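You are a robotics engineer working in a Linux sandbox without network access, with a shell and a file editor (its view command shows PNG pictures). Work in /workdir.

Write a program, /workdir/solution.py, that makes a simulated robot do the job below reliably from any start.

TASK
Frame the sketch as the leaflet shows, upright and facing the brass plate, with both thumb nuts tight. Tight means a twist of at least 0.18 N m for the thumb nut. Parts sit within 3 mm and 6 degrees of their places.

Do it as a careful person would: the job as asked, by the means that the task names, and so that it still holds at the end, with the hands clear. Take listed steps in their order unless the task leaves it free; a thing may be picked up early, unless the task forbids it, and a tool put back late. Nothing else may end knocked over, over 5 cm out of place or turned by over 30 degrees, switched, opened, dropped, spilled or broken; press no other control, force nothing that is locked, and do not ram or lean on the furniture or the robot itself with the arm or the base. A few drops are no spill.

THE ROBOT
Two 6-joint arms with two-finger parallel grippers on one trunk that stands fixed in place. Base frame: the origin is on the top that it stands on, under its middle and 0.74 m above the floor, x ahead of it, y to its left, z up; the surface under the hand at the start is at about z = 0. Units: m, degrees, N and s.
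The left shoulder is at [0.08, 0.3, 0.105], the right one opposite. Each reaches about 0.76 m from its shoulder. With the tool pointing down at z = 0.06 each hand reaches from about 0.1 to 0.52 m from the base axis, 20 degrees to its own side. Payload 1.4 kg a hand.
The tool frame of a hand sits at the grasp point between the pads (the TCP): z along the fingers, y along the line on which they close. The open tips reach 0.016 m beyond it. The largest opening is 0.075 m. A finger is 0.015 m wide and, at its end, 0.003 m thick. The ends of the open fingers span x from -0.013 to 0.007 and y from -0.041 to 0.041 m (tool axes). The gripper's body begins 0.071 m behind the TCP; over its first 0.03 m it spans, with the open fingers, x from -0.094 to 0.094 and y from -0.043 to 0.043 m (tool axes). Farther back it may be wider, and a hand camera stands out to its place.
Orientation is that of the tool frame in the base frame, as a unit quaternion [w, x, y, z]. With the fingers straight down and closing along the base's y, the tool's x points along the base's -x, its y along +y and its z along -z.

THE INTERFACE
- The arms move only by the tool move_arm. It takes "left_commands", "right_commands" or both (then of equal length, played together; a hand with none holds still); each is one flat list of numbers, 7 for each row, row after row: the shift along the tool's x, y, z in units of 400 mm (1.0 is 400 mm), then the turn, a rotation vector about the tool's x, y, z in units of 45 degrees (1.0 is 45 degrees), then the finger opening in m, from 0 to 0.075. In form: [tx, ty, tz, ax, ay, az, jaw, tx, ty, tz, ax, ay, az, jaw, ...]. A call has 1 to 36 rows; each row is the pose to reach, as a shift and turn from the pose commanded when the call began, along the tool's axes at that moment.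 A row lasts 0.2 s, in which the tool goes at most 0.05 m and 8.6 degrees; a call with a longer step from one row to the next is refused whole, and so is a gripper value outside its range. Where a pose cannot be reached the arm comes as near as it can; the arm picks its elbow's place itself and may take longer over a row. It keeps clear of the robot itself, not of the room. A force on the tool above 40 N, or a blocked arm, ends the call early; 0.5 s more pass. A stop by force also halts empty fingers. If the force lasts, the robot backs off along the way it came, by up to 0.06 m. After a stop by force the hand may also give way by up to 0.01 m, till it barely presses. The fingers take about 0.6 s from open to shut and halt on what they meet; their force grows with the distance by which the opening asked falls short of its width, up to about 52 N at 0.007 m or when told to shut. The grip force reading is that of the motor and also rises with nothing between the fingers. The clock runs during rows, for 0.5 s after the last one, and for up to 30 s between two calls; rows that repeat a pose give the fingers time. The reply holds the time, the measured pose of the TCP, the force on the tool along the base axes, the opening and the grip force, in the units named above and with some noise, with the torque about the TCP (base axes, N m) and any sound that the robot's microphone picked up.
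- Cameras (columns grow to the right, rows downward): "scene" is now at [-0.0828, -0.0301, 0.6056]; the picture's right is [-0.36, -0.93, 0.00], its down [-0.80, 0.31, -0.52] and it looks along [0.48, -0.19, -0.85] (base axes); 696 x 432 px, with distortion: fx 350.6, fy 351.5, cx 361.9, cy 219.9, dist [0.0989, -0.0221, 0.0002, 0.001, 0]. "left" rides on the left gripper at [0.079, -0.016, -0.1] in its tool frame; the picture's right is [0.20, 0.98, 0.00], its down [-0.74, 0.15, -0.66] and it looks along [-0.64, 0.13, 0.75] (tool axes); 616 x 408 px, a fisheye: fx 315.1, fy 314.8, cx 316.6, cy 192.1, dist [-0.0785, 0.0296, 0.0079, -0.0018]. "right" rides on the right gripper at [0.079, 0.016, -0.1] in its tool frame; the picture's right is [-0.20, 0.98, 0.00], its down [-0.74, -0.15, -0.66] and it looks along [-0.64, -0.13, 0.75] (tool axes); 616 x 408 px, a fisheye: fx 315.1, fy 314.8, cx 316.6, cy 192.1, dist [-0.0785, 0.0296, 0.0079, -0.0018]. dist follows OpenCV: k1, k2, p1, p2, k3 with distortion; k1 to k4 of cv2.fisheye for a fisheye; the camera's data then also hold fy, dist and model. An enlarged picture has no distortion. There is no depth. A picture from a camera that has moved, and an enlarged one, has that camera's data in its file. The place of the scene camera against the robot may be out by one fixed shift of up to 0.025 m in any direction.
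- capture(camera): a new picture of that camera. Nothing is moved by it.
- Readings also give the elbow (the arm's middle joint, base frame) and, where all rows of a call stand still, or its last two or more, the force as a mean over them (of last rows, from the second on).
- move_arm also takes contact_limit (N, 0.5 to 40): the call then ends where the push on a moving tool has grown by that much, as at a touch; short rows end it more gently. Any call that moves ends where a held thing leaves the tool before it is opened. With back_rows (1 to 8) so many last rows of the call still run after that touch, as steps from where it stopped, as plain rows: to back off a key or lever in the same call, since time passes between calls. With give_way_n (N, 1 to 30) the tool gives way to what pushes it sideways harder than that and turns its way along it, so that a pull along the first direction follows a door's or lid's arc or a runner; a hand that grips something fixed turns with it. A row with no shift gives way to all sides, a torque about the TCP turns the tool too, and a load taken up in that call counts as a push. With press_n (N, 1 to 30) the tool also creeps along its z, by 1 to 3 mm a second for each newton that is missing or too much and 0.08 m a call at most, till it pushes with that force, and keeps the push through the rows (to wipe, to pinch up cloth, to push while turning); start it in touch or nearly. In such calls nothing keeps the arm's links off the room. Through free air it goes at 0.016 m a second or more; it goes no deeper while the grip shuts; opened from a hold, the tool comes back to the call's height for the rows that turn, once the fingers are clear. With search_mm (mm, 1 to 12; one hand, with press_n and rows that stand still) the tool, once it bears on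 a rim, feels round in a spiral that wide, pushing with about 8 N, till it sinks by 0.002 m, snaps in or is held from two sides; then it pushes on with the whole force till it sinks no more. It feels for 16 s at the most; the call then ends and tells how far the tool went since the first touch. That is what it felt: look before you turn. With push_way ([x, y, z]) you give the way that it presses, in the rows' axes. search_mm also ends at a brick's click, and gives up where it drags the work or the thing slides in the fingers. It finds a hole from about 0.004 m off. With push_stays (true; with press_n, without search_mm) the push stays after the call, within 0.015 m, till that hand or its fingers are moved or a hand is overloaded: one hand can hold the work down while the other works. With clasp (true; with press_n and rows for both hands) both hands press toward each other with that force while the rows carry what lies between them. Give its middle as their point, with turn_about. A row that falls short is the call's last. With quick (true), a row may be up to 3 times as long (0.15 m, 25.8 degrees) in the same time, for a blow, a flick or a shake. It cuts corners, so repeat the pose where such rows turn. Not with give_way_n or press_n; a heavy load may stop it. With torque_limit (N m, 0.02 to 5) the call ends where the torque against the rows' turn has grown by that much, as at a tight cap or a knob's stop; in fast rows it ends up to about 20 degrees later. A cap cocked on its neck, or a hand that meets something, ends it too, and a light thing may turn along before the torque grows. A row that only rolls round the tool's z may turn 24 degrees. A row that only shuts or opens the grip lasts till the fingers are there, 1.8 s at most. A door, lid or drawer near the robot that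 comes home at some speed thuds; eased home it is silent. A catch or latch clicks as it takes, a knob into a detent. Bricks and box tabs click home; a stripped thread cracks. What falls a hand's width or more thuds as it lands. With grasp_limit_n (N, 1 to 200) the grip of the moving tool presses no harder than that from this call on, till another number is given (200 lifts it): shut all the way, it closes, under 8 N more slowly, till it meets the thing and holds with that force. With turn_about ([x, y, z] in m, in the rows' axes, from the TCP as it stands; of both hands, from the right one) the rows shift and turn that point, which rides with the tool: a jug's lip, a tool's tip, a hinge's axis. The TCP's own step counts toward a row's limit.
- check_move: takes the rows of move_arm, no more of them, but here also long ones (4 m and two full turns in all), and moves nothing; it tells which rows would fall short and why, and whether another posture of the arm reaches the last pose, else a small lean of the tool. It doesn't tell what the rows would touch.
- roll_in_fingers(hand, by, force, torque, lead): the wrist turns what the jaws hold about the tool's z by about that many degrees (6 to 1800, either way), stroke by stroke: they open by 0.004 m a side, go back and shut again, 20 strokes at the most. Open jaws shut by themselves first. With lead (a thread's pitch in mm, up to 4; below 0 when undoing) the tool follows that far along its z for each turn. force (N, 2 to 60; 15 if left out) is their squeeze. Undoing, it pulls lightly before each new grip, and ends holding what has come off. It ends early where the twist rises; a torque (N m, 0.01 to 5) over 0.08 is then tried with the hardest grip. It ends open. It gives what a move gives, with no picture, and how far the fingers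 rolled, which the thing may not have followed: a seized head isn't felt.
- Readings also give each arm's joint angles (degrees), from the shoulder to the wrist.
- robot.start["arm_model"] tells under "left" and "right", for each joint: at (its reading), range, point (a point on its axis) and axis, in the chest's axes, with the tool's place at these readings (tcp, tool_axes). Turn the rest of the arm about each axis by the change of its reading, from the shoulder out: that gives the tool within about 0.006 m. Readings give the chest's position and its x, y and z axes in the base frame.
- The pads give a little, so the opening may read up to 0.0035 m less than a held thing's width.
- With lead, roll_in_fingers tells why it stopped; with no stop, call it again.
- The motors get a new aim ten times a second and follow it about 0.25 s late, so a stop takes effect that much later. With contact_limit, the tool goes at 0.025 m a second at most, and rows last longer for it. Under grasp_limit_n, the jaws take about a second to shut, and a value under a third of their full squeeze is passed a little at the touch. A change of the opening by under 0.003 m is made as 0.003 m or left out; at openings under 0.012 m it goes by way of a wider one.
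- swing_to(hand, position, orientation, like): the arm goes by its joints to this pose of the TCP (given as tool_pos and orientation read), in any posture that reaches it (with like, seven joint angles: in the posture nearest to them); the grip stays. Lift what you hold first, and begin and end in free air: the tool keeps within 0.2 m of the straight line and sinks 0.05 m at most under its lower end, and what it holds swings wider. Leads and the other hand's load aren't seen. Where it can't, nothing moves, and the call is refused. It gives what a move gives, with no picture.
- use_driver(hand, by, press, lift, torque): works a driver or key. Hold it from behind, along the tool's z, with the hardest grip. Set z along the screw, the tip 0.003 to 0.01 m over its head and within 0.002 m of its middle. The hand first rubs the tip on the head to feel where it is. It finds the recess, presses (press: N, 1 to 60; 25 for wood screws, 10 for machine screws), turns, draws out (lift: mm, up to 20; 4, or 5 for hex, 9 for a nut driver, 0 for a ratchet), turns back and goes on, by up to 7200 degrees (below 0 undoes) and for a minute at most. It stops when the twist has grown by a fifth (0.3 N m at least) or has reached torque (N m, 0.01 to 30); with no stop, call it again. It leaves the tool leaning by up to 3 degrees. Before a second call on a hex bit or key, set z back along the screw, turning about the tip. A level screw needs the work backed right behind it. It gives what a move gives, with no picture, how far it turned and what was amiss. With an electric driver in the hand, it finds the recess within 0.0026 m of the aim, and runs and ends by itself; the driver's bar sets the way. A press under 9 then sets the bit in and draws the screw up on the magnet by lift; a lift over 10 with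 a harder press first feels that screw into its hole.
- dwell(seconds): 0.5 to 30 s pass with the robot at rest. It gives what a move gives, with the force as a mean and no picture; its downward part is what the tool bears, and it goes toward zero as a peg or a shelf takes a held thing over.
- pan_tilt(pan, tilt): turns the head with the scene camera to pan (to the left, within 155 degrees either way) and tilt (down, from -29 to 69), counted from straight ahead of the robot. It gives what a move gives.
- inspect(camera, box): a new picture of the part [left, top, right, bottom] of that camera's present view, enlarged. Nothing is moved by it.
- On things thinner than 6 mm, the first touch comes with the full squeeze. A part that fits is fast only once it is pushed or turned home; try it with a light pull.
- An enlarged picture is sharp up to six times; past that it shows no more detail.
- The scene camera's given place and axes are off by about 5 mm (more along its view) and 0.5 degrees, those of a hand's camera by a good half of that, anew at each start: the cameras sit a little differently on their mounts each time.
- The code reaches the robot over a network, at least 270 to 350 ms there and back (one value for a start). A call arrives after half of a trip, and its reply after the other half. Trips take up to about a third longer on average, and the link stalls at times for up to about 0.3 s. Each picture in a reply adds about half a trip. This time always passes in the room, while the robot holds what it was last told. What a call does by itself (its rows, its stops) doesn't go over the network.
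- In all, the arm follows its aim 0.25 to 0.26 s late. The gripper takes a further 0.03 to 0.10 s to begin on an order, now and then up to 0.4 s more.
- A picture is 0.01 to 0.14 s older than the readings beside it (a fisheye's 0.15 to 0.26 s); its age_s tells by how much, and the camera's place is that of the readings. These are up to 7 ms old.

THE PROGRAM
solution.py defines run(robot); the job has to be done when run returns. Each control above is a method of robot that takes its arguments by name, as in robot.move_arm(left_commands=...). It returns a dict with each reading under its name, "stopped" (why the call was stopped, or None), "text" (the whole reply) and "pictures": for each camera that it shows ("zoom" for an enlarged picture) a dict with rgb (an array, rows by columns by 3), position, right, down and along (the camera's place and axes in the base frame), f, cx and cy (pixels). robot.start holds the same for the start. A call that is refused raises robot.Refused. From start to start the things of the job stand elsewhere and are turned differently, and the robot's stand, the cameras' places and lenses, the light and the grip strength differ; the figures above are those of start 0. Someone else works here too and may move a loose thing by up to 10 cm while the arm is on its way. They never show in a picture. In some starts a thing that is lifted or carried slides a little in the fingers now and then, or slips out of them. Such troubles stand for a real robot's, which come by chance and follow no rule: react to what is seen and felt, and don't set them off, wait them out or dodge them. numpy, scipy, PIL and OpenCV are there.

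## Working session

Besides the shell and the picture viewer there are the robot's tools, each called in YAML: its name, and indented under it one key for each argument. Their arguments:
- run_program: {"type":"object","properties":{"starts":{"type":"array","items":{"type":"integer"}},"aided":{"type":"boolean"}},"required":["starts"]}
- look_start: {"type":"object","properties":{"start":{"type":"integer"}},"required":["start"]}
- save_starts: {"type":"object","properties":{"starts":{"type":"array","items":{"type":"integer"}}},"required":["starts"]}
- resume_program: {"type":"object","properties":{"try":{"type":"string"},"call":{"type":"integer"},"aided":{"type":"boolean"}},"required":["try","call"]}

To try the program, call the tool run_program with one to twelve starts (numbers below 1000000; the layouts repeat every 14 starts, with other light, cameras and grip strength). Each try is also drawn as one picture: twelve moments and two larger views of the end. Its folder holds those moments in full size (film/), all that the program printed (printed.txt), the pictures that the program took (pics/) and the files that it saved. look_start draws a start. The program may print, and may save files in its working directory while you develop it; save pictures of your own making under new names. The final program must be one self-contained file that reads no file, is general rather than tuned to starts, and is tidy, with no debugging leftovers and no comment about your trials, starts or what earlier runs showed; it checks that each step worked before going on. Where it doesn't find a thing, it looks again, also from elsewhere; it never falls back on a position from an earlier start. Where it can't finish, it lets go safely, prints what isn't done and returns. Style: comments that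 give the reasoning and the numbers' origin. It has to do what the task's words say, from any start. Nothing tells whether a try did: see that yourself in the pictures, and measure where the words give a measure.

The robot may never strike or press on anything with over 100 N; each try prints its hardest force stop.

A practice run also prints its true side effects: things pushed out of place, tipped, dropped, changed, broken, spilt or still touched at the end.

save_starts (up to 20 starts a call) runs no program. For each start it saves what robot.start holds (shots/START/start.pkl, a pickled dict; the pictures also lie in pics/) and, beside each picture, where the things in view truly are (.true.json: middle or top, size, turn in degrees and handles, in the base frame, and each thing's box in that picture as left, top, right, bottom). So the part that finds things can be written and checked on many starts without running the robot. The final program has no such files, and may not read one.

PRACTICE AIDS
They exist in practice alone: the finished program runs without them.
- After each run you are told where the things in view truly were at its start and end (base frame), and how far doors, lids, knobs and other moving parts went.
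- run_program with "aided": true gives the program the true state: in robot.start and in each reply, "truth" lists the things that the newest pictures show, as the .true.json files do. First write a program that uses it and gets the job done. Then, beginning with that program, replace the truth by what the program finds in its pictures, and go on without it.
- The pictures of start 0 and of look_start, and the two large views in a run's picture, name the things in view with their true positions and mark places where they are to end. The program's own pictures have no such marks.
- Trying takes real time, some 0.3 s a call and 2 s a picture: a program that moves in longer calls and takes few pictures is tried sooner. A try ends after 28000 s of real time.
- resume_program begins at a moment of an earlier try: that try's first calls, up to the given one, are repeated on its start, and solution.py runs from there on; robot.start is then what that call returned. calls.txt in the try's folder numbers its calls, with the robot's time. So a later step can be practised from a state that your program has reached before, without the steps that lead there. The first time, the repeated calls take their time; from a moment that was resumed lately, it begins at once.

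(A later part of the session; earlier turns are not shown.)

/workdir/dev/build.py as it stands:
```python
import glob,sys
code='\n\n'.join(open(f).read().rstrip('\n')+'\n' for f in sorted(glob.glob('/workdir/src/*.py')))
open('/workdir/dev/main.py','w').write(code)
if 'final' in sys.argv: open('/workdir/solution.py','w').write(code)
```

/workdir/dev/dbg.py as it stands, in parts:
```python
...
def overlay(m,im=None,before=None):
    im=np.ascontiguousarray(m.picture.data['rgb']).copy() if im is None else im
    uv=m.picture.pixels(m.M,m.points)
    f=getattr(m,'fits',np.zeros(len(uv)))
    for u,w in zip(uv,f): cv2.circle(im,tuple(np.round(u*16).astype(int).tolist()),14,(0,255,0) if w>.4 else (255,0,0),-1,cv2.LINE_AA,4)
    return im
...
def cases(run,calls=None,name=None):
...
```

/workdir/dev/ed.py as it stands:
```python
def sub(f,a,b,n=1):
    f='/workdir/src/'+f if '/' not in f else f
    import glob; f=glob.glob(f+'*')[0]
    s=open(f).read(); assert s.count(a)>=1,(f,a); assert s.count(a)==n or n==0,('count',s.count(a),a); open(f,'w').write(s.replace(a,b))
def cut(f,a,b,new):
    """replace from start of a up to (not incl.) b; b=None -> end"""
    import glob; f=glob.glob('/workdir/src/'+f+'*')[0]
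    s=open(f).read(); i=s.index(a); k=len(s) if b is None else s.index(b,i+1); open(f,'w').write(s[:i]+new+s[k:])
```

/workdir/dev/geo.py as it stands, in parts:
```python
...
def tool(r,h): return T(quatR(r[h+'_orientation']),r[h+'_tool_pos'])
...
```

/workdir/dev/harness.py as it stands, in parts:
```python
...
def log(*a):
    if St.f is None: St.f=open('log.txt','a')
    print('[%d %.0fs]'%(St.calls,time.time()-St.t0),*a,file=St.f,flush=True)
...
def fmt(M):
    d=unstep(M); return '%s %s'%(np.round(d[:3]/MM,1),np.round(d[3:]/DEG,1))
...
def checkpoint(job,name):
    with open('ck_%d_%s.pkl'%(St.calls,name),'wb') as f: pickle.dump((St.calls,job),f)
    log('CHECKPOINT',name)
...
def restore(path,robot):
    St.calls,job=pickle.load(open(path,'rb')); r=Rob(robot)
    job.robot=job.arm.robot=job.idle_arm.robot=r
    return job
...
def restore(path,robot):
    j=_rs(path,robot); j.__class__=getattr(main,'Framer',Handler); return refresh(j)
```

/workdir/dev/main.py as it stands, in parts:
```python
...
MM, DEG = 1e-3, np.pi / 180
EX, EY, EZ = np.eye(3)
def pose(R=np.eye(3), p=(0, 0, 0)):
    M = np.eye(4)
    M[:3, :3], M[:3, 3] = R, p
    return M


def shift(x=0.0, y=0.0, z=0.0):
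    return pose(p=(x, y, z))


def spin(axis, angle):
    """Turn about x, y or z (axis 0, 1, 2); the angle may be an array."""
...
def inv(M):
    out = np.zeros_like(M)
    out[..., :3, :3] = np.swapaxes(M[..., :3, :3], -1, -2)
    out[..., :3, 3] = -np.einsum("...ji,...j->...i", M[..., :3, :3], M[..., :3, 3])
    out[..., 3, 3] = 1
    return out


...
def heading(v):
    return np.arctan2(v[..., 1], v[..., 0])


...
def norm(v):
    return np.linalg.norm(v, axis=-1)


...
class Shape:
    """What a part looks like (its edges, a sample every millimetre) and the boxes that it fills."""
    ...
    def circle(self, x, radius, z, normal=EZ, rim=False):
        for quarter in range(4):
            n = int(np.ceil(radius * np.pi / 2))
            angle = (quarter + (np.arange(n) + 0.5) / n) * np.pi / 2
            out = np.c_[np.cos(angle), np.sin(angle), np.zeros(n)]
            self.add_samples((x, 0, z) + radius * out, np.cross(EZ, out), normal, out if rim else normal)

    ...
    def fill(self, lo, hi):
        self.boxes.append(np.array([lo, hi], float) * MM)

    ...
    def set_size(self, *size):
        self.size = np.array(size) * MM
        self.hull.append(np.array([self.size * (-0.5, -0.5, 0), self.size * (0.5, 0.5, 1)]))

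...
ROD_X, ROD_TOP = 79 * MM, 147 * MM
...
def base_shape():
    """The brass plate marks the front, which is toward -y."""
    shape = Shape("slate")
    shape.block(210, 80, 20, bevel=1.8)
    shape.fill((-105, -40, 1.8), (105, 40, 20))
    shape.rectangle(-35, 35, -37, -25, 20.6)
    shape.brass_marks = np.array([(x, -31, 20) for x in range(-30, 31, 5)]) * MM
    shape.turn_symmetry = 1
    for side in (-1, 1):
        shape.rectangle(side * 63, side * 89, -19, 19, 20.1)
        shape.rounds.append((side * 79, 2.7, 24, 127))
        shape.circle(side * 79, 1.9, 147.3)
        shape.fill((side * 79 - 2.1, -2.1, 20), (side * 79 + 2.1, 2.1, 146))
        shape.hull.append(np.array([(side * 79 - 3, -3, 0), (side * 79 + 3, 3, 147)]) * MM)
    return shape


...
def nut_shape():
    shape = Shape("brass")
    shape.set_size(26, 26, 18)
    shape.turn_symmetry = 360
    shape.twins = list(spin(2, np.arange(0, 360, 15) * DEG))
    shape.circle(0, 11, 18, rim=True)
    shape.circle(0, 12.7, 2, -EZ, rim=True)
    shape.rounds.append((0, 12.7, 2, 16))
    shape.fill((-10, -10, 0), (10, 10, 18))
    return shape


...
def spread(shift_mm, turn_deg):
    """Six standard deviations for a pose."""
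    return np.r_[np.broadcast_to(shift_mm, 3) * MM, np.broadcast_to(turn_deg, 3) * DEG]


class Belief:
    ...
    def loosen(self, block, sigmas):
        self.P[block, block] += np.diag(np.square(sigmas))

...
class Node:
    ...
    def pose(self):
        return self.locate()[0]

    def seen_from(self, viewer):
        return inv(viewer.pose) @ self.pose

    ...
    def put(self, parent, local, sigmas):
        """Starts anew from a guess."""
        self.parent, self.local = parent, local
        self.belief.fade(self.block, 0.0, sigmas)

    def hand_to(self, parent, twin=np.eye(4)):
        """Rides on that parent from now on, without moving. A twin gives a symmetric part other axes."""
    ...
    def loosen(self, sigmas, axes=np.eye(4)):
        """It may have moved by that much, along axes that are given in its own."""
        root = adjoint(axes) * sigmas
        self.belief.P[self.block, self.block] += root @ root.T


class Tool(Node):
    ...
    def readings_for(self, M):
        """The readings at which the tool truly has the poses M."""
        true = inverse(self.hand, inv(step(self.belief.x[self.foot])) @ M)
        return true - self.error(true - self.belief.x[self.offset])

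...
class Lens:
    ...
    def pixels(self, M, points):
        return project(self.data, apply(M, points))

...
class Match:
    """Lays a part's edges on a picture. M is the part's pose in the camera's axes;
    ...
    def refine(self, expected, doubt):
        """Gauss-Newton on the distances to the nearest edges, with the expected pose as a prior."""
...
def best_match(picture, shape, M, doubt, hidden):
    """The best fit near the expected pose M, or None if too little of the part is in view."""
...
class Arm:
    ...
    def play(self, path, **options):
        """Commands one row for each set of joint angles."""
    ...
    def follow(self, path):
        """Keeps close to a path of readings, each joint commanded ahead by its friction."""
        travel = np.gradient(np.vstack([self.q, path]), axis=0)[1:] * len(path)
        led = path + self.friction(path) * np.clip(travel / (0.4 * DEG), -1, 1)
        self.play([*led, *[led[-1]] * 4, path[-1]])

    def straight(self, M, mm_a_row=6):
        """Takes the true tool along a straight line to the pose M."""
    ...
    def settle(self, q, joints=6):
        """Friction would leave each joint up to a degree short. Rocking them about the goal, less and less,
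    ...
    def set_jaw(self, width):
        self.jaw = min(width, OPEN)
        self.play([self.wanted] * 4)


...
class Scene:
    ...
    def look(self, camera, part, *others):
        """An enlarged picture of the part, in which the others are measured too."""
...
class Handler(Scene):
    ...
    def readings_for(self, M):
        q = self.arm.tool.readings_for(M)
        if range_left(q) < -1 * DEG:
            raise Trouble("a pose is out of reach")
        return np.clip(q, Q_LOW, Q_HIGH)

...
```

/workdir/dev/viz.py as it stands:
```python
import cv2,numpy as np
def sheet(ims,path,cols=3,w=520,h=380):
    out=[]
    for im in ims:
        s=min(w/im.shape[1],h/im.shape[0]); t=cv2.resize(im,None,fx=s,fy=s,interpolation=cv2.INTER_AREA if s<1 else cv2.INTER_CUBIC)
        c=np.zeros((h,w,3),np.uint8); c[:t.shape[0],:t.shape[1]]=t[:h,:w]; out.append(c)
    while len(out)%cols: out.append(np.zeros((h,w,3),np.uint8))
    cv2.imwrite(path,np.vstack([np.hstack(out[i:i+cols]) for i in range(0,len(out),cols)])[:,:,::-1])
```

```bash
cd /workdir && cat > dev/n1.py <<'EOF'
import sys; sys.path.insert(0,'/workdir/dev')
from harness import *; from dbg import *
from viz import sheet
def shp(r2=9.5,z1=6,r1=12.7,z2=0.3):
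    s=Shape('brass'); s.set_size(26,26,18)
    s.circle(0,11,18,rim=True); s.circle(0,r1,z1,-EZ,rim=True); s.circle(0,r2,z2,-EZ,rim=True)
    s.rounds.append((0,r1,z1,16)); s.fill((-9,-9,6),(9,9,18)); return s
ims=[]
for r,calls in(('023',(237,239,242,245,253,259)),('025',(266,275))):
  for call,name,p,sh,M,S,h in cases(r,calls,'thumb nut'):
    m=best_match(p,shp(*map(float,sys.argv[1:])),M,S+np.diag(spread(.5,.1)**2),h); print(call,m.quality,fmt(inv(M)@m.M),'elev',np.degrees(np.arcsin(inv(m.M)[2,3]/norm(m.M[:3,3]))))
    im=overlay(m); uv=p.pixels(m.M,m.points); c=uv.mean(0).astype(int); w=int(np.ptp(uv,axis=0).max()*.7)
    ims.append(cv2.resize(im[max(c[1]-w,0):c[1]+w,max(c[0]-w,0):c[0]+w],(500,500),interpolation=cv2.INTER_CUBIC))
sheet(ims,'/tmp/a.png',4,450,450)
EOF
python dev/n1.py
```

```text
237 0.6951898157399087 [-0.7 -0.2  0.3] [0.  0.1 1.4] elev 53.042430261586325
239 0.7444354980142285 [ 0.4 -0.3 -0.1] [-0.  -0.1 -0.4] elev 42.10084676981798
242 0.8029393272573291 [ 1.   0.2 -0.7] [ 0.1 -0.5  0. ] elev 42.49166878220149
245 0.8057949516136613 [ 1.5 -0.  -0.8] [ 0.2 -0.7 -0. ] elev 42.32265021149902
253 0.7698319200527627 [0.3 0.1 0.2] [-0.   0.5 -0. ] elev 56.93122747545735
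259 0.8119416148540014 [ 0.4  0.5 -0. ] [0.  0.3 0. ] elev 57.038761000027414
266 0.7678784880309276 [ 0.1 -0.7  0.7] [-0.2  0.3  0. ] elev 43.31716431323385
275 0.7839677439312516 [0.6 0.3 0.4] [ 0.4 -0.1 -0. ] elev 43.373378134678354
```

View /tmp/a.png

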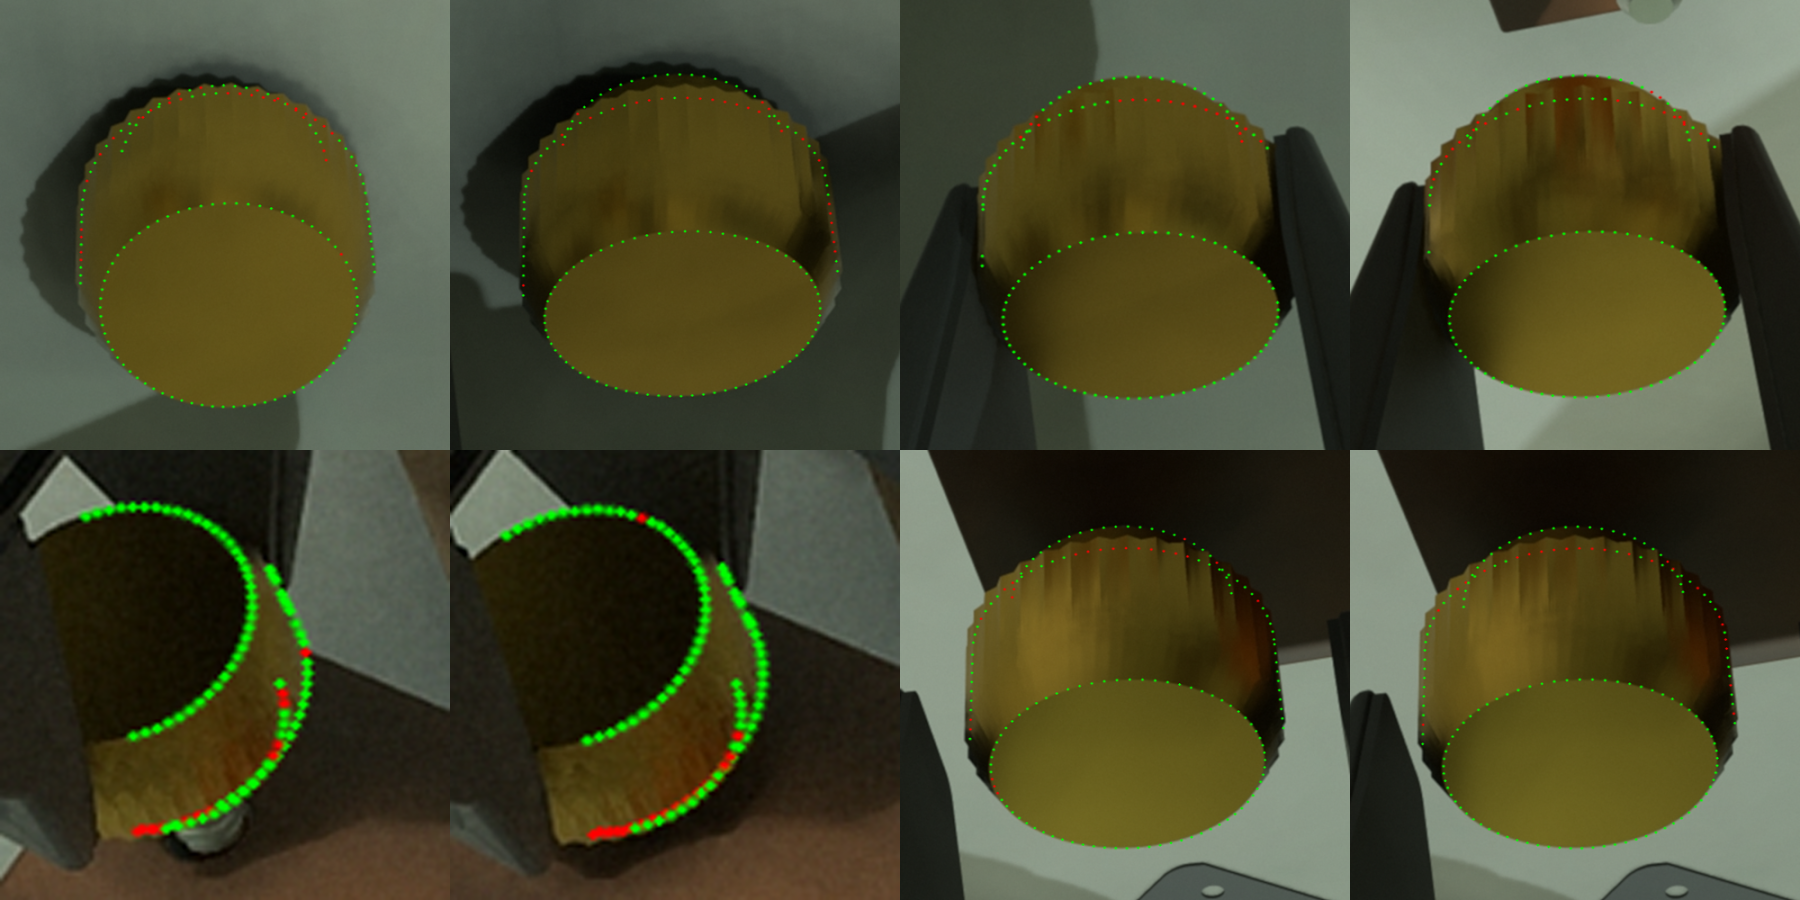

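```bash
cd /workdir && cat > dev/n2.py <<'EOF'
import sys; sys.path.insert(0,'/workdir/dev')
from harness import *; from dbg import *
def shp(r2,z1,r1,r0):
    s=Shape('brass'); s.set_size(26,26,18)
    s.circle(0,r0,18,rim=True); s.circle(0,r1,z1,-EZ,rim=True); s.circle(0,r2,0,-EZ,rim=True)
    s.rounds.append((0,r1,z1,16))
    for x,y in((9,9),(11.7,5),(5,11.7)): s.fill((-x,-y,z1),(x,y,16))
    return s
C=[c for r,calls in(('023',(237,239,242,245,252,253,255,256,259)),('025',(266,275))) for c in cases(r,calls,'thumb nut')]
def f(x):
    ms=[Match(p,shp(*x),M,h).refine(M,S+np.diag(spread(1,.1)**2)) for call,name,p,sh,M,S,h in C]
    ms=[Match(m.picture,m.shape,m.M,c[6]).refine(c[4],c[5]+np.diag(spread(1,.1)**2)) for m,c in zip(ms,C)]
    return np.mean([m.quality for m in ms])
x=np.array([9.5,5,12.8,11]); b=f(x); print(x,b)
for it in range(2):
  for i,d in enumerate((.25,.4,.1,.1)):
    for s in(1,-1):
        while True:
            y=x.copy(); y[i]+=s*d; v=f(y)
            if v<=b: break
            x,b=y,v; print(x,b)
EOF
python dev/n2.py
```

```text
[ 9.5  5.  12.8 11. ] 0.7932615858909408
[ 9.75  5.   12.8  11.  ] 0.7973022973572171
[ 9.75  5.   12.8  10.9 ] 0.804204882822011
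```

```bash
cd /workdir && cat > /tmp/e.py <<'EOF'
import sys; sys.path.insert(0,'dev')
from ed import *
cut('20','    shape.circle(0, 11, 18, rim=True)','    return shape','''    shape.circle(0, 10.95, 18, rim=True)
    shape.circle(0, 12.8, 5, -EZ, rim=True)   # the knurl, which has a narrower collar under it
    shape.circle(0, 9.7, 0, -EZ, rim=True)
    shape.rounds.append((0, 12.8, 5, 16))
    for x, y in ((9, 9), (11.7, 5), (5, 11.7)):
        shape.fill((-x, -y, 5), (x, y, 16))
''')
EOF
python /tmp/e.py && python dev/build.py && cat > solution.py <<'EOF'
import sys; sys.path.insert(0,'/workdir/dev')
from harness import *
def run(robot):
    j=restore('/workdir/runs/025_start8/ck_303_turned.pkl',robot); arm=j.arm; base=j.base; nut=arm.load; tool=arm.tool
    g=nut.grips[0]
    def rod(): return base.pose@shift(-ROD_X)
    def hand(a,z): return rod()@shift(z=z)@spin(2,a)@g.pose
    def now(): M=inv(rod())@tool.pose@inv(g.pose); return heading(M[:3,0]),M[2,3]
    hi=now()[0]; lo=hi-150*DEG
    def turn(a,b,z0,z1):
        n=int(abs(b-a)/(7*DEG))+2
        arm.follow(tool.readings_for(np.array([hand(x,y) for x,y in zip(np.linspace(a,b,n)[1:],np.linspace(z0,z1,n)[1:])])))
        log('turned %.0f'%(b/DEG),fmt(inv(hand(b,z1))@tool.pose),'z %.1f'%(now()[1]/MM),(arm.q-arm.wanted)/DEG,arm.reply['right_contact_force'],arm.reply['right_torque'],arm.width)
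    h=now()[1]
    for k in range(14):
        if k<6: turn(hi,lo,h,h-1*MM)
        else:
            if k==6: checkpoint(j,'near')
            for a in np.linspace(hi,lo,11)[:-1]:
                turn(a,a-15*DEG,h,h)
                if (arm.q-arm.wanted)[5]<-2*DEG: checkpoint(j,'tight'); return
        nut.hand_to(base); arm.load=None
        arm.set_jaw(.036)
        turn(lo,hi,h,h)
        nut.put(base,shift(-ROD_X,0,h),spread((.3,.3,1),(.5,.5,0))); j.look(arm.camera,nut,j.rail); log('free nut',fmt(nut.seen_from(base)),fmt(nut.seen_from(j.rail)))
        h=nut.seen_from(base)[2,3]
        nut.hand_to(tool); arm.set_jaw(0); arm.load=nut
EOF
```

```text
(no output)
```

resume_program:
  try: "025_start8"
  call: 303
  aided: true

```text
start 8: the program ran to its end; ended at 1061 s after 106 calls; force stops 0; side effects: fr nut1 is still touched; picture: runs/026_start8/film.png
truly, at the start (base frame, m): frame base middle [0.174, -0.122, 0.073], turned -144.0 degrees; frame side middle [0.363, -0.299, 0.051], turned 34.0 degrees; frame side middle [0.424, -0.243, 0.051], turned 13.0 degrees; ball and cone sketch middle [0.411, -0.089, 0.053], turned -87.0 degrees; window mount middle [0.371, -0.091, 0.053], turned -87.0 degrees; acrylic pane middle [0.331, -0.094, 0.053], turned -87.0 degrees; top rail middle [0.264, 0.147, 0.007], turned -9.0 degrees; thumb nut middle [0.235, -0.301, 0.009], turned -58.0 degrees; thumb nut middle [0.292, -0.272, 0.009], turned 122.0 degrees; manikin chest middle [0.351, 0.41, 0.05], turned -90.0 degrees; manikin forearm middle [0.281, 0.377, 0.052], turned -90.0 degrees; manikin forearm middle [0.281, 0.447, 0.052], turned -90.0 degrees; framing leaflet middle [0.575, -0.176, 0.133], turned -87.0 degrees; peg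 board middle [0.283, 0.45, 0.021], turned -90.0 degrees; sheet rack middle [0.369, -0.092, 0.012], turned -87.0 degrees; manikin upper arm middle [0.213, 0.413, 0.033], turned -90.0 degrees
truly, at the end (base frame, m): frame base middle [0.176, -0.048, 0.073], turned -138.0 degrees; frame side middle [0.233, 0.002, 0.067], turned 41.0 degrees; frame side middle [0.119, -0.098, 0.067], turned -138.0 degrees; ball and cone sketch middle [0.183, -0.056, 0.068], turned -138.0 degrees; window mount middle [0.177, -0.048, 0.068], turned -138.0 degrees; acrylic pane middle [0.168, -0.04, 0.068], turned -138.0 degrees; top rail middle [0.175, -0.048, 0.125], turned 42.0 degrees; thumb nut middle [0.235, -0.301, 0.009], turned -58.0 degrees; thumb nut middle [0.235, 0.004, 0.141], turned 121.0 degrees; manikin chest middle [0.351, 0.41, 0.05], turned -90.0 degrees; manikin forearm middle [0.281, 0.377, 0.052], turned -90.0 degrees; manikin forearm middle [0.281, 0.447, 0.052], turned -90.0 degrees; sheet rack middle [0.37, -0.091, 0.012], turned -87.0 degrees; peg board middle [0.283, 0.45, 0.021], turned -90.0 degrees; manikin upper arm middle [0.213, 0.413, 0.033], turned -90.0 degrees; manikin thigh middle [0.351, 0.525, 0.05], turned -90.0 degrees
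```

```bash
cd /workdir && dev/ll . | cut -c1-175 ; cat $(ls -d runs/* | tail -1)/printed.txt | tail -3
```

```text
[305 47s] turned -240 [-3.1 -0.1 -0. ] [ 0.1 -0.8 -0.3] z 137.3 [-0.09  0.22 -0.45  0.12  0.74 -0.37] [2.1, 1.7, 1.0] [-0.47, 0.05, -0.04] 0.0242
[308 49s] turned -90 [-0.1 -0.2 -0.1] [-0.   0.   0.2] z 137.5 [-0.02  0.16 -0.2   0.07 -0.01  0.23] [-0.2, 0.1, 0.5] [-0.02, -0.01, 0.02] 0.0363
[309 50s] free nut [-79.2   0.4 136.4] [-0.3 -0.3  0. ] [-79.6   0.9  17.8] [-0.4 -0.8 -0.3]
[312 57s] turned -240 [-1.5 -0.2 -1.3] [-0.1 -0.4 -0.5] z 137.1 [-0.02  0.05 -0.38  0.16  0.28 -0.52] [0.2, -0.6, 0.2] [-0.3, 0.01, 0.03] 0.0242
[315 59s] turned -90 [-0.2 -0.5  0. ] [-0.  -0.2  0.2] z 136.5 [-0.08  0.19 -0.22  0.04 -0.19  0.12] [-1.0, -1.4, -1.8] [0.05, -0.01, -0.01] 0.0363
[316 60s] free nut [-79.2   0.4 136. ] [-0.3 -0.4 -0. ] [-79.6   0.9  17.3] [-0.4 -0.9 -0.3]
[319 66s] turned -240 [-1.7 -0.1 -0.9] [ 0.2 -0.5 -0.2] z 136.3 [ 0.03  0.25 -0.57  0.36  0.43 -0.11] [0.8, 0.6, -0.2] [-0.02, -0.07, 0.03] 0.0242
[322 68s] turned -90 [-0.5 -0.2 -0.4] [-0.1 -0.   0. ] z 136.5 [ 0.    0.26 -0.41  0.28 -0.13  0.01] [0.0, -0.6, -1.4] [-0.04, -0.03, 0.0] 0.0363
[323 69s] free nut [-79.1   0.3 135.5] [-0.4 -0.4 -0. ] [-79.6   0.8  16.8] [-0.5 -0.9 -0.3]
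[326 75s] turned -240 [-2.2 -0.  -1. ] [ 0.1 -0.3 -0.4] z 136.0 [-0.12  0.26 -0.63  0.31  0.26 -0.52] [0.0, 1.5, 0.7] [-0.19, 0.07, 0.06] 0.0242
[329 77s] turned -90 [-1.  -1.4 -0.1] [-0.1 -0.1 -0.1] z 135.9 [ 0.04  0.5  -0.7   0.28 -0.12 -0.09] [0.8, 0.3, 0.3] [-0.01, 0.01, 0.0] 0.0363
[330 78s] free nut [-79.1   0.3 135.2] [-0.3 -0.3  0. ] [-79.6   0.8  16.4] [-0.5 -0.8 -0.3]
[333 84s] turned -240 [-2.1 -0.3 -0.4] [-0.  -0.4 -0.2] z 135.2 [-0.15  0.04 -0.21  0.    0.29 -0.35] [-1.3, -2.5, -0.4] [-0.17, -0.06, 0.05] 0.0242
[336 86s] turned -90 [-0.3 -0.7 -0.6] [ 0.1 -0.1  0. ] z 135.9 [-0.06  0.13 -0.28  0.04 -0.12  0.  ] [-0.8, 0.0, -0.1] [-0.01, 0.01, 0.0] 0.0363
[337 87s] free nut [-79.2   0.2 134.9] [-0.3 -0.2  0. ] [-79.6   0.8  16. ] [-0.5 -0.7 -0.3]
[340 94s] turned -240 [-2.  -0.1 -1. ] [ 0.1 -0.2 -0.3] z 135.4 [-0.14  0.27 -0.64  0.35  0.17 -0.42] [0.1, 1.2, 0.0] [-0.31, 0.11, 0.02] 0.0242
[343 96s] turned -90 [-0.1 -0.6 -0.3] [0.  0.  0.1] z 135.1 [-0.01  0.19 -0.29  0.07  0.01  0.11] [0.3, 1.5, -0.7] [0.0, 0.01, 0.0] 0.0363
[344 97s] free nut [-79.1   0.3 134.4] [-0.2 -0.1 -0. ] [-79.6   0.8  15.6] [-0.4 -0.6 -0.3]
[345 98s] CHECKPOINT near
[346 100s] turned -105 [-0.6 -0.4 -0.4] [-0.  -0.1 -0.1] z 135.0 [-0.03  0.14 -0.27  0.09 -0.15 -0.1 ] [0.4, 0.2, 0.2] [-0.21, 0.3, 0.03] 0.0242
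[347 102s] turned -120 [-0.8 -0.  -0.2] [-0.  -0.2 -0.3] z 134.9 [ 0.04 -0.02 -0.05 -0.09 -0.14 -0.26] [-0.2, -0.3, 0.9] [-0.03, 0.12, 0.04] 0.0242
[348 104s] turned -135 [-0.7 -0.  -0.3] [-0.1 -0.1 -0.1] z 134.9 [ 0.    0.13 -0.25  0.1  -0.12 -0.14] [-1.4, -1.8, 0.3] [0.16, -0.08, -0.01] 0.0242
[349 105s] turned -150 [-0.7 -0.4 -0.3] [-0.   0.  -0.2] z 134.9 [-0.04  0.22 -0.38  0.2  -0.05 -0.2 ] [-1.7, -1.8, -0.3] [0.03, -0.15, 0.01] 0.0242
[350 107s] turned -165 [-0.9 -0.2 -0.4] [-0.   0.1 -0.2] z 135.0 [-0.02  0.28 -0.49  0.28 -0.03 -0.22] [0.1, 0.3, 0.6] [-0.09, -0.04, 0.03] 0.0242
[351 109s] turned -180 [-0.8 -0.  -0.3] [-0.  -0.  -0.2] z 134.9 [-0.03  0.15 -0.3   0.11 -0.05 -0.26] [0.5, 0.6, -0.1] [-0.01, 0.08, -0.03] 0.0242
[352 110s] turned -195 [-0.8  0.2 -0. ] [ 0.  -0.  -0.3] z 134.7 [ 0.01  0.19 -0.29  0.06  0.03 -0.32] [-0.3, -0.1, 0.0] [-0.13, -0.01, 0.04] 0.0242
[353 112s] turned -210 [-0.7  0.1  0. ] [ 0.2  0.1 -0.1] z 134.6 [-0.01  0.36 -0.49  0.33  0.11 -0.09] [0.2, 1.3, 1.0] [-0.04, 0.2, 0.02] 0.0242
[354 114s] turned -225 [-1.  0.  0.] [ 0.3  0.  -0.2] z 134.7 [-0.08  0.39 -0.55  0.38  0.1  -0.22] [-0.1, 1.0, 0.6] [-0.01, 0.17, 0.0] 0.0242
[355 116s] turned -240 [-0.5  0.1 -0.1] [ 0.  -0.  -0.4] z 134.7 [-0.04  0.15 -0.24  0.07  0.04 -0.45] [0.6, 1.1, 0.3] [-0.32, 0.14, 0.02] 0.0242
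[358 118s] turned -90 [-0.5 -1.  -0.1] [-0.1 -0.1  0.1] z 134.6 [-0.03  0.44 -0.58  0.27 -0.13  0.  ] [-1.2, 0.4, -0.1] [-0.02, -0.03, -0.01] 0.0363
[359 119s] free nut [-79.1   0.3 134.1] [-0.2 -0.1 -0. ] [-79.6   0.8  15.1] [-0.5 -0.6 -0.3]
[361 123s] turned -105 [-0.5 -0.7 -0.1] [-0.3  0.   0.2] z 134.2 [-0.09  0.53 -0.71  0.48 -0.21 -0.01] [0.2, 0.9, 0.2] [-0.01, 0.05, 0.02] 0.0242
[362 125s] turned -120 [-0.8 -0.5  0. ] [-0.3  0.   0.1] z 134.2 [-0.08  0.48 -0.65  0.42 -0.23 -0.06] [0.5, 0.4, -0.6] [0.08, 0.08, 0.04] 0.0242
[363 126s] turned -135 [-0.7 -0.6 -0.1] [-0.3  0.2 -0.1] z 134.3 [-0.11  0.53 -0.74  0.53 -0.21 -0.24] [0.2, -0.1, -0.7] [0.0, 0.17, 0.03] 0.0242
[364 128s] turned -150 [-0.7 -0.3  0.1] [-0.2  0.  -0.1] z 134.2 [-0.12  0.25 -0.33  0.14 -0.26 -0.2 ] [1.3, 0.1, 0.7] [0.0, 0.17, 0.03] 0.0242
[365 130s] turned -165 [-0.9 -0.2  0.1] [-0.2  0.1 -0. ] z 134.2 [-0.12  0.28 -0.37  0.14 -0.22 -0.13] [0.8, 1.9, -0.2] [0.03, -0.01, -0.03] 0.0242
[366 132s] turned -180 [-0.8  0.1  0.2] [-0.1  0.  -0.1] z 134.1 [-0.07  0.17 -0.21 -0.   -0.14 -0.16] [-1.1, -0.7, -0.3] [-0.15, -0.05, 0.01] 0.0242
[367 133s] turned -195 [-1.1 -0.1  0.2] [ 0.1  0.2 -0. ] z 134.2 [-0.12  0.46 -0.61  0.38 -0.06 -0.12] [0.5, -0.2, 0.1] [0.17, 0.03, 0.0] 0.0242
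[368 135s] turned -210 [-0.8 -0.1  0.2] [0.2 0.1 0.1] z 134.1 [-0.1   0.31 -0.4   0.27  0.    0.01] [0.9, 0.3, -1.0] [-0.2, 0.15, 0.03] 0.0242
[369 137s] turned -225 [-0.6  0.1  0.1] [ 0.2  0.1 -0.2] z 134.1 [-0.07  0.38 -0.5   0.36 -0.01 -0.22] [0.4, 0.9, 0.1] [0.01, 0.05, 0.02] 0.0242
[370 139s] turned -240 [-0.9  0.   0.4] [ 0.4  0.1 -0.4] z 133.9 [-0.16  0.51 -0.63  0.46 -0.05 -0.46] [0.5, 0.8, -0.8] [0.04, 0.19, 0.06] 0.0242
[373 141s] turned -90 [-0.3 -0.9 -0.5] [-0.2 -0.  -0.1] z 134.6 [-0.06  0.37 -0.59  0.36 -0.12 -0.21] [-0.3, 0.0, -0.5] [-0.01, -0.03, -0.03] 0.0363
[374 142s] free nut [-79.1   0.2 133.6] [-0.2 -0.1  0. ] [-79.6   0.8  14.7] [-0.5 -0.6 -0.3]
[376 145s] turned -105 [-0.8 -0.1 -0.7] [-0.1 -0.2  0.1] z 134.5 [-0.05  0.09 -0.28  0.1  -0.24  0.09] [0.6, 0.4, 1.1] [-0.08, 0.13, 0.05] 0.0242
[377 148s] turned -120 [-0.7 -0.  -0.7] [-0.2 -0.1 -0.1] z 134.5 [-0.05  0.15 -0.38  0.25 -0.25 -0.16] [-1.2, -1.0, 0.3] [0.14, -0.14, -0.02] 0.0242
[378 150s] turned -135 [-0.4 -0.4 -1. ] [-0.2 -0.3 -0.2] z 134.7 [-0.14 -0.06 -0.14  0.04 -0.3  -0.35] [-0.1, -1.4, -0.4] [0.04, -0.02, -0.01] 0.0242
[379 152s] turned -150 [-0.7 -0.3 -0.6] [-0.2  0.1  0. ] z 134.4 [-0.14  0.32 -0.59  0.42 -0.25 -0.1 ] [1.6, 1.3, 1.5] [0.03, -0.07, 0.01] 0.0242
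[380 154s] turned -165 [-0.6 -0.4 -0.6] [-0.2  0.3 -0.1] z 134.4 [-0.14  0.39 -0.67  0.55 -0.22 -0.23] [0.2, 0.1, 0.1] [-0.01, -0.03, 0.0] 0.0242
[381 155s] turned -180 [-0.4 -0.2 -0.7] [-0.1  0.1  0. ] z 134.4 [-0.09  0.18 -0.4   0.32 -0.13 -0.07] [0.2, 1.5, -0.7] [-0.01, 0.02, 0.02] 0.0242
[382 157s] turned -195 [-0.6 -0.1 -0.8] [ 0.1  0.4 -0.1] z 134.6 [-0.11  0.44 -0.78  0.66 -0.17 -0.13] [0.7, 0.7, 0.8] [0.17, 0.03, 0.04] 0.0242
[383 159s] turned -210 [-0.8 -0.2 -0.6] [ 0.2  0.4 -0.1] z 134.4 [-0.16  0.56 -0.9   0.76 -0.18 -0.2 ] [0.8, 0.5, 0.0] [0.15, 0.04, 0.01] 0.0242
[384 160s] turned -225 [-0.8  0.2 -0.7] [ 0.2  0.3 -0.2] z 134.6 [-0.14  0.49 -0.85  0.63 -0.18 -0.32] [0.0, 0.1, -0.3] [0.15, 0.12, 0.03] 0.0242
[385 162s] turned -240 [-0.6  0.1 -0.5] [ 0.4  0.2 -0. ] z 134.3 [-0.15  0.48 -0.78  0.66 -0.17 -0.06] [-0.1, -0.6, -0.1] [0.29, -0.11, 0.02] 0.0242
[388 164s] turned -90 [ 0.1 -0.9 -0.1] [-0.1 -0.1  0. ] z 133.7 [-0.09  0.3  -0.38  0.18 -0.11 -0.11] [-0.7, -0.1, -0.3] [0.0, -0.01, 0.0] 0.0363
[389 165s] free nut [-79.    0.2 133.3] [-0.3 -0.2 -0. ] [-79.5   0.8  14.3] [-0.5 -0.8 -0.3]
[391 168s] turned -105 [-0.3 -0.4 -0.3] [-0.  -0.1  0.4] z 133.6 [-0.07  0.18 -0.28  0.08 -0.11  0.28] [-0.9, -0.9, -0.1] [-0.08, 0.19, -0.03] 0.0242
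[392 170s] turned -120 [-0.1 -0.5 -0.2] [-0.2  0.  -0. ] z 133.5 [-0.12  0.29 -0.43  0.34 -0.19 -0.18] [-0.2, -0.1, -0.5] [0.02, -0.1, -0.02] 0.0242
[393 172s] turned -135 [-0.3 -0.3 -0.4] [-0.3  0.2 -0.1] z 133.8 [-0.1   0.43 -0.67  0.59 -0.2  -0.25] [0.3, 0.1, -0.8] [-0.16, 0.03, 0.0] 0.0242
[394 174s] turned -150 [-0.4 -0.3 -0.6] [-0.3  0.4 -0.3] z 134.0 [-0.11  0.49 -0.79  0.72 -0.25 -0.41] [1.1, 0.5, 0.0] [-0.06, 0.05, 0.08] 0.0242
[395 175s] turned -165 [-0.6 -0.4 -0.2] [-0.2  0.4 -0.1] z 133.6 [-0.13  0.49 -0.71  0.58 -0.21 -0.24] [-0.6, -0.6, 0.1] [0.03, 0.05, -0.01] 0.0242
[396 177s] turned -180 [-0.5 -0.3 -0.1] [-0.1  0.3 -0.1] z 133.5 [-0.15  0.39 -0.55  0.44 -0.24 -0.27] [0.1, -0.2, 0.3] [-0.08, 0.05, 0.02] 0.0242
[397 178s] turned -195 [-0.2  0.2 -0.2] [ 0.1  0.6 -0.2] z 133.5 [-0.09  0.6  -0.83  0.74 -0.27 -0.23] [0.0, -0.7, 0.1] [0.11, 0.14, 0.02] 0.0242
[398 180s] turned -210 [-0.5 -0.1 -0.2] [-0.   0.2 -0.1] z 133.6 [-0.13  0.18 -0.3   0.2  -0.18 -0.21] [0.6, 0.3, 0.2] [-0.23, 0.02, -0.01] 0.0242
[399 182s] turned -225 [-0.6 -0.1  0.1] [ 0.1  0.4 -0.2] z 133.3 [-0.21  0.33 -0.42  0.31 -0.29 -0.33] [-0.1, 0.1, -0.5] [-0.07, 0.22, 0.03] 0.0242
[400 183s] turned -240 [-0.6  0.1  0.2] [ 0.3  0.3 -0.3] z 133.2 [-0.19  0.47 -0.59  0.45 -0.19 -0.37] [-0.3, 0.8, 0.5] [-0.26, 0.16, 0.03] 0.0242
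[403 185s] turned -90 [-0.4 -1.6 -0.9] [-0.  -0.1  0.1] z 134.3 [-0.1   0.46 -0.81  0.37 -0.09 -0.01] [-0.6, -0.2, -0.1] [-0.01, 0.01, -0.01] 0.0363
[404 186s] free nut [-79.    0.2 132.9] [-0.2 -0.1 -0. ] [-79.5   0.8  13.9] [-0.6 -0.6 -0.3]
[406 189s] turned -105 [-0.6 -0.3 -0.7] [-0.2 -0.2 -0.1] z 133.8 [-0.11  0.18 -0.4   0.27 -0.33 -0.23] [0.0, -0.6, -1.0] [-0.02, 0.12, 0.06] 0.0242
[407 190s] turned -120 [-0.3 -0.5 -0.8] [-0.3 -0.2 -0.6] z 133.8 [-0.17  0.1  -0.31  0.26 -0.41 -0.78] [0.0, -1.5, -0.1] [0.01, 0.11, 0.12] 0.0242
[408 191s] turned -135 [-0.6 -0.1 -0.9] [-0.5 -0.2 -1.3] z 133.9 [-0.08  0.08 -0.32  0.3  -0.51 -1.36] [1.1, -1.1, 0.2] [0.05, 0.1, 0.19] 0.0242
[409 193s] turned -150 [-0.6 -0.2 -1.1] [-0.8  0.1 -2.4] z 134.1 [-0.05  0.27 -0.63  0.61 -0.73 -2.52] [0.9, -1.5, 0.2] [-0.01, 0.12, 0.35] 0.0242
[409 193s] CHECKPOINT tight
```

```bash
cd /workdir && cat > solution.py <<'EOF'
import sys; sys.path.insert(0,'/workdir/dev')
from harness import *
def run(robot):
    j=restore('/workdir/runs/026_start8/ck_409_tight.pkl',robot); arm=j.arm; base=j.base; nut=arm.load; tool=arm.tool
    g=nut.grips[0]
    def rod(): return base.pose@shift(-ROD_X)
    def hand(a,z): return rod()@shift(z=z)@spin(2,a)@g.pose
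    def now(): M=inv(rod())@tool.pose@inv(g.pose); return heading(M[:3,0]),M[2,3]
    def turn(a,b,z0,z1,**o):
        n=int(abs(b-a)/(7*DEG))+2
        path=tool.readings_for(np.array([hand(x,y) for x,y in zip(np.linspace(a,b,n)[1:],np.linspace(z0,z1,n)[1:])]))
        try: arm.play(path,**o) if o else arm.follow(path)
        except Trouble as e: log(e); log(arm.reply['text'])
        log('turned %.0f'%(b/DEG),'%.1f'%(now()[0]/DEG),fmt(inv(hand(b,z1))@tool.pose),(arm.q-arm.wanted)/DEG,arm.reply['right_contact_force'],arm.reply['right_torque'],arm.width)
    h=.1329
    turn(-150*DEG,-90*DEG,h,h)
    turn(-90*DEG,-240*DEG,h,h,torque_limit=.2)
    arm.play([arm.wanted]*3); log('still','%.1f'%(now()[0]/DEG),(arm.q-arm.wanted)/DEG,arm.reply['right_torque'])
    a=now()[0]
    for k in range(6):
        turn(a,a-10*DEG,h,h); a-=10*DEG
        base.loosen(spread((2,2,0),(0,0,2))); j.look(j.head,base); log(fmt(base.pose))
    arm.load=None; arm.set_jaw(.04); arm.straight(shift(z=.04)@tool.pose)
    for k in range(2): arm.settle(arm.wanted); log((arm.q-arm.wanted)/DEG,arm.trim/DEG)
EOF
```

```text
(no output)
```

resume_program:
  try: "026_start8"
  call: 409
  aided: true

```text
start 8: the program ran to its end; ended at 1109 s after 19 calls; force stops 0; side effects: none; picture: runs/027_start8/film.png
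truly, at the start (base frame, m): frame base middle [0.174, -0.122, 0.073], turned -144.0 degrees; frame side middle [0.363, -0.299, 0.051], turned 34.0 degrees; frame side middle [0.424, -0.243, 0.051], turned 13.0 degrees; ball and cone sketch middle [0.411, -0.089, 0.053], turned -87.0 degrees; window mount middle [0.371, -0.091, 0.053], turned -87.0 degrees; acrylic pane middle [0.331, -0.094, 0.053], turned -87.0 degrees; top rail middle [0.264, 0.147, 0.007], turned -9.0 degrees; thumb nut middle [0.235, -0.301, 0.009], turned -58.0 degrees; thumb nut middle [0.292, -0.272, 0.009], turned 122.0 degrees; manikin chest middle [0.351, 0.41, 0.05], turned -90.0 degrees; manikin forearm middle [0.281, 0.377, 0.052], turned -90.0 degrees; manikin forearm middle [0.281, 0.447, 0.052], turned -90.0 degrees; framing leaflet middle [0.575, -0.176, 0.133], turned -87.0 degrees; peg board middle [0.283, 0.45, 0.021], turned -90.0 degrees; sheet rack middle [0.369, -0.092, 0.012], turned -87.0 degrees; manikin upper arm middle [0.213, 0.413, 0.033], turned -90.0 degrees
truly, at the end (base frame, m): frame base middle [0.171, -0.046, 0.073], turned -144.0 degrees; frame side middle [0.232, -0.001, 0.067], turned 36.0 degrees; frame side middle [0.11, -0.09, 0.067], turned -144.0 degrees; window mount middle [0.172, -0.045, 0.068], turned -144.0 degrees; acrylic pane middle [0.165, -0.037, 0.068], turned -144.0 degrees; top rail middle [0.171, -0.045, 0.125], turned 36.0 degrees; thumb nut middle [0.235, -0.301, 0.009], turned -58.0 degrees; thumb nut middle [0.235, 0.001, 0.141], turned 103.0 degrees; manikin chest middle [0.351, 0.41, 0.05], turned -90.0 degrees; manikin forearm middle [0.281, 0.377, 0.052], turned -90.0 degrees; manikin forearm middle [0.281, 0.447, 0.052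], turned -90.0 degrees; peg board middle [0.283, 0.45, 0.021], turned -90.0 degrees; manikin upper arm middle [0.213, 0.413, 0.033], turned -90.0 degrees; sheet rack middle [0.37, -0.091, 0.012], turned -87.0 degrees; manikin thigh middle [0.351, 0.525, 0.05], turned -90.0 degrees; manikin shin middle [0.288, 0.525, 0.05], turned -90.0 degrees
```

```bash
cd /workdir && dev/ll . | cut -c1-275 | grep -v "^left_\|^chest\|^head"; cat $(ls -d runs/* | tail -1)/printed.txt | tail -3
```

```text
[410 138s] turned -90 -90.2 [-0.2 -0.5 -0.9] [-0.2 -0.2  0.3] [-0.14  0.35 -0.64  0.45 -0.25  0.08] [-0.7, -1.4, 0.9] [0.06, -0.08, -0.02] 0.0242
[411 140s] move_arm | stopped in row 7 (right hand): the torque grew by the amount asked; the commanded pose is now the measured one | right joints allow a turn about the tool's z of: [150.0
[411 140s] the arm was stopped: stopped in row 7 (right hand): the torque grew by the amount asked; the commanded pose is now the measured one
[411 140s] time_s: 1068.1
right_tool_pos: [0.2331, -0.0002, 0.1569]
right_orientation: [0.079, -0.675, 0.726, 0.104]
right_contact_force: [-2.0, -0.1, 0.4]
right_torque: [0.12, -0.18, -0.23]
right_width: 0.0242
right_grasp_force: 55.3
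right_joint angles: [58.9, 14.2, 0.0, 80.4, 73.2, 81.1, -26.0]
right_elbow: [0.1039, -0.227, 0.3609]
right joints allow a turn about the tool's z of: [150.0, -90.0]
stopped in row 7 (right hand): the torque grew by the amount asked; the commanded pose is now the measured one
[411 140s] turned -240 -131.9 [-0.4  0.6 -1. ] [ -27.8    0.9 -104.5] [ 0.   -0.   -0.   -0.01 -0.   -0.  ] [-2.0, -0.1, 0.4] [0.12, -0.18, -0.23] 0.0242
[412 141s] still -131.5 [-0.01 -0.02  0.02  0.02 -0.1  -0.4 ] [-0.01, -0.09, -0.18]
[413 142s] turned -141 -138.0 [-0.7  0.3 -1. ] [-0.9 -0.4 -3.4] [ 0.   -0.21  0.03  0.09 -0.96 -3.39] [-0.6, -3.0, -0.2] [0.01, 0.05, 0.15] 0.0242
[414 143s] [173.6 -39.4  -2.1] [   0.1   -0.  -137.8]
[415 144s] turned -151 -146.7 [-0.9  0.5 -0.9] [-1.1 -0.4 -4.7] [ 0.08 -0.18 -0.02  0.02 -1.19 -4.57] [1.5, -0.9, -0.4] [0.04, 0.09, 0.42] 0.0242
[416 145s] [173.6 -39.4  -2.1] [   0.1   -0.  -137.8]
[417 147s] turned -161 -156.1 [-0.2 -0.7 -0.9] [-1.2 -0.1 -5.2] [-0.02 -0.11 -0.07  0.09 -1.17 -5.26] [0.8, 0.2, 1.8] [0.02, 0.18, 0.52] 0.0246
[418 148s] [173.7 -39.7  -2.1] [   0.1   -0.  -138.1]
[419 149s] turned -171 -167.0 [ 1.3 -1.  -1.3] [-0.7  0.3 -4.4] [ 0.06 -0.09 -0.12  0.38 -0.75 -4.33] [1.1, -0.4, 0.6] [0.02, 0.08, 0.44] 0.0246
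[420 150s] [169.1 -37.3  -2.1] [   0.1   -0.  -142.7]
[421 152s] turned -181 -177.7 [-0.2 -0.1 -0.9] [-0.6  0.  -3.8] [ 0.16  0.05 -0.25 -0.02 -0.55 -3.64] [1.1, 1.0, 2.2] [-0.03, 0.03, 0.18] 0.025
[422 153s] [168.9 -37.1  -2.1] [   0.1   -0.  -143. ]
[423 154s] turned -191 172.9 [ 0.3  0.2 -1. ] [-0.8 -0.  -4.3] [ 0.24 -0.05 -0.11 -0.25 -0.59 -4.14] [0.6, 1.8, 2.1] [-0.14, 0.02, 0.31] 0.0242
[424 155s] [168.9 -37.1  -2.1] [   0.1   -0.  -143. ]
[427 158s] [ 0.03 -0.03  0.08 -0.06 -0.04 -0.33] [ 0.02 -0.22 -0.62  0.21  0.1   1.5 ]
[428 160s] [ 0.01  0.01  0.07  0.02 -0.08 -0.43] [ 0.01 -0.23 -0.67  0.2   0.15  1.5 ]
```

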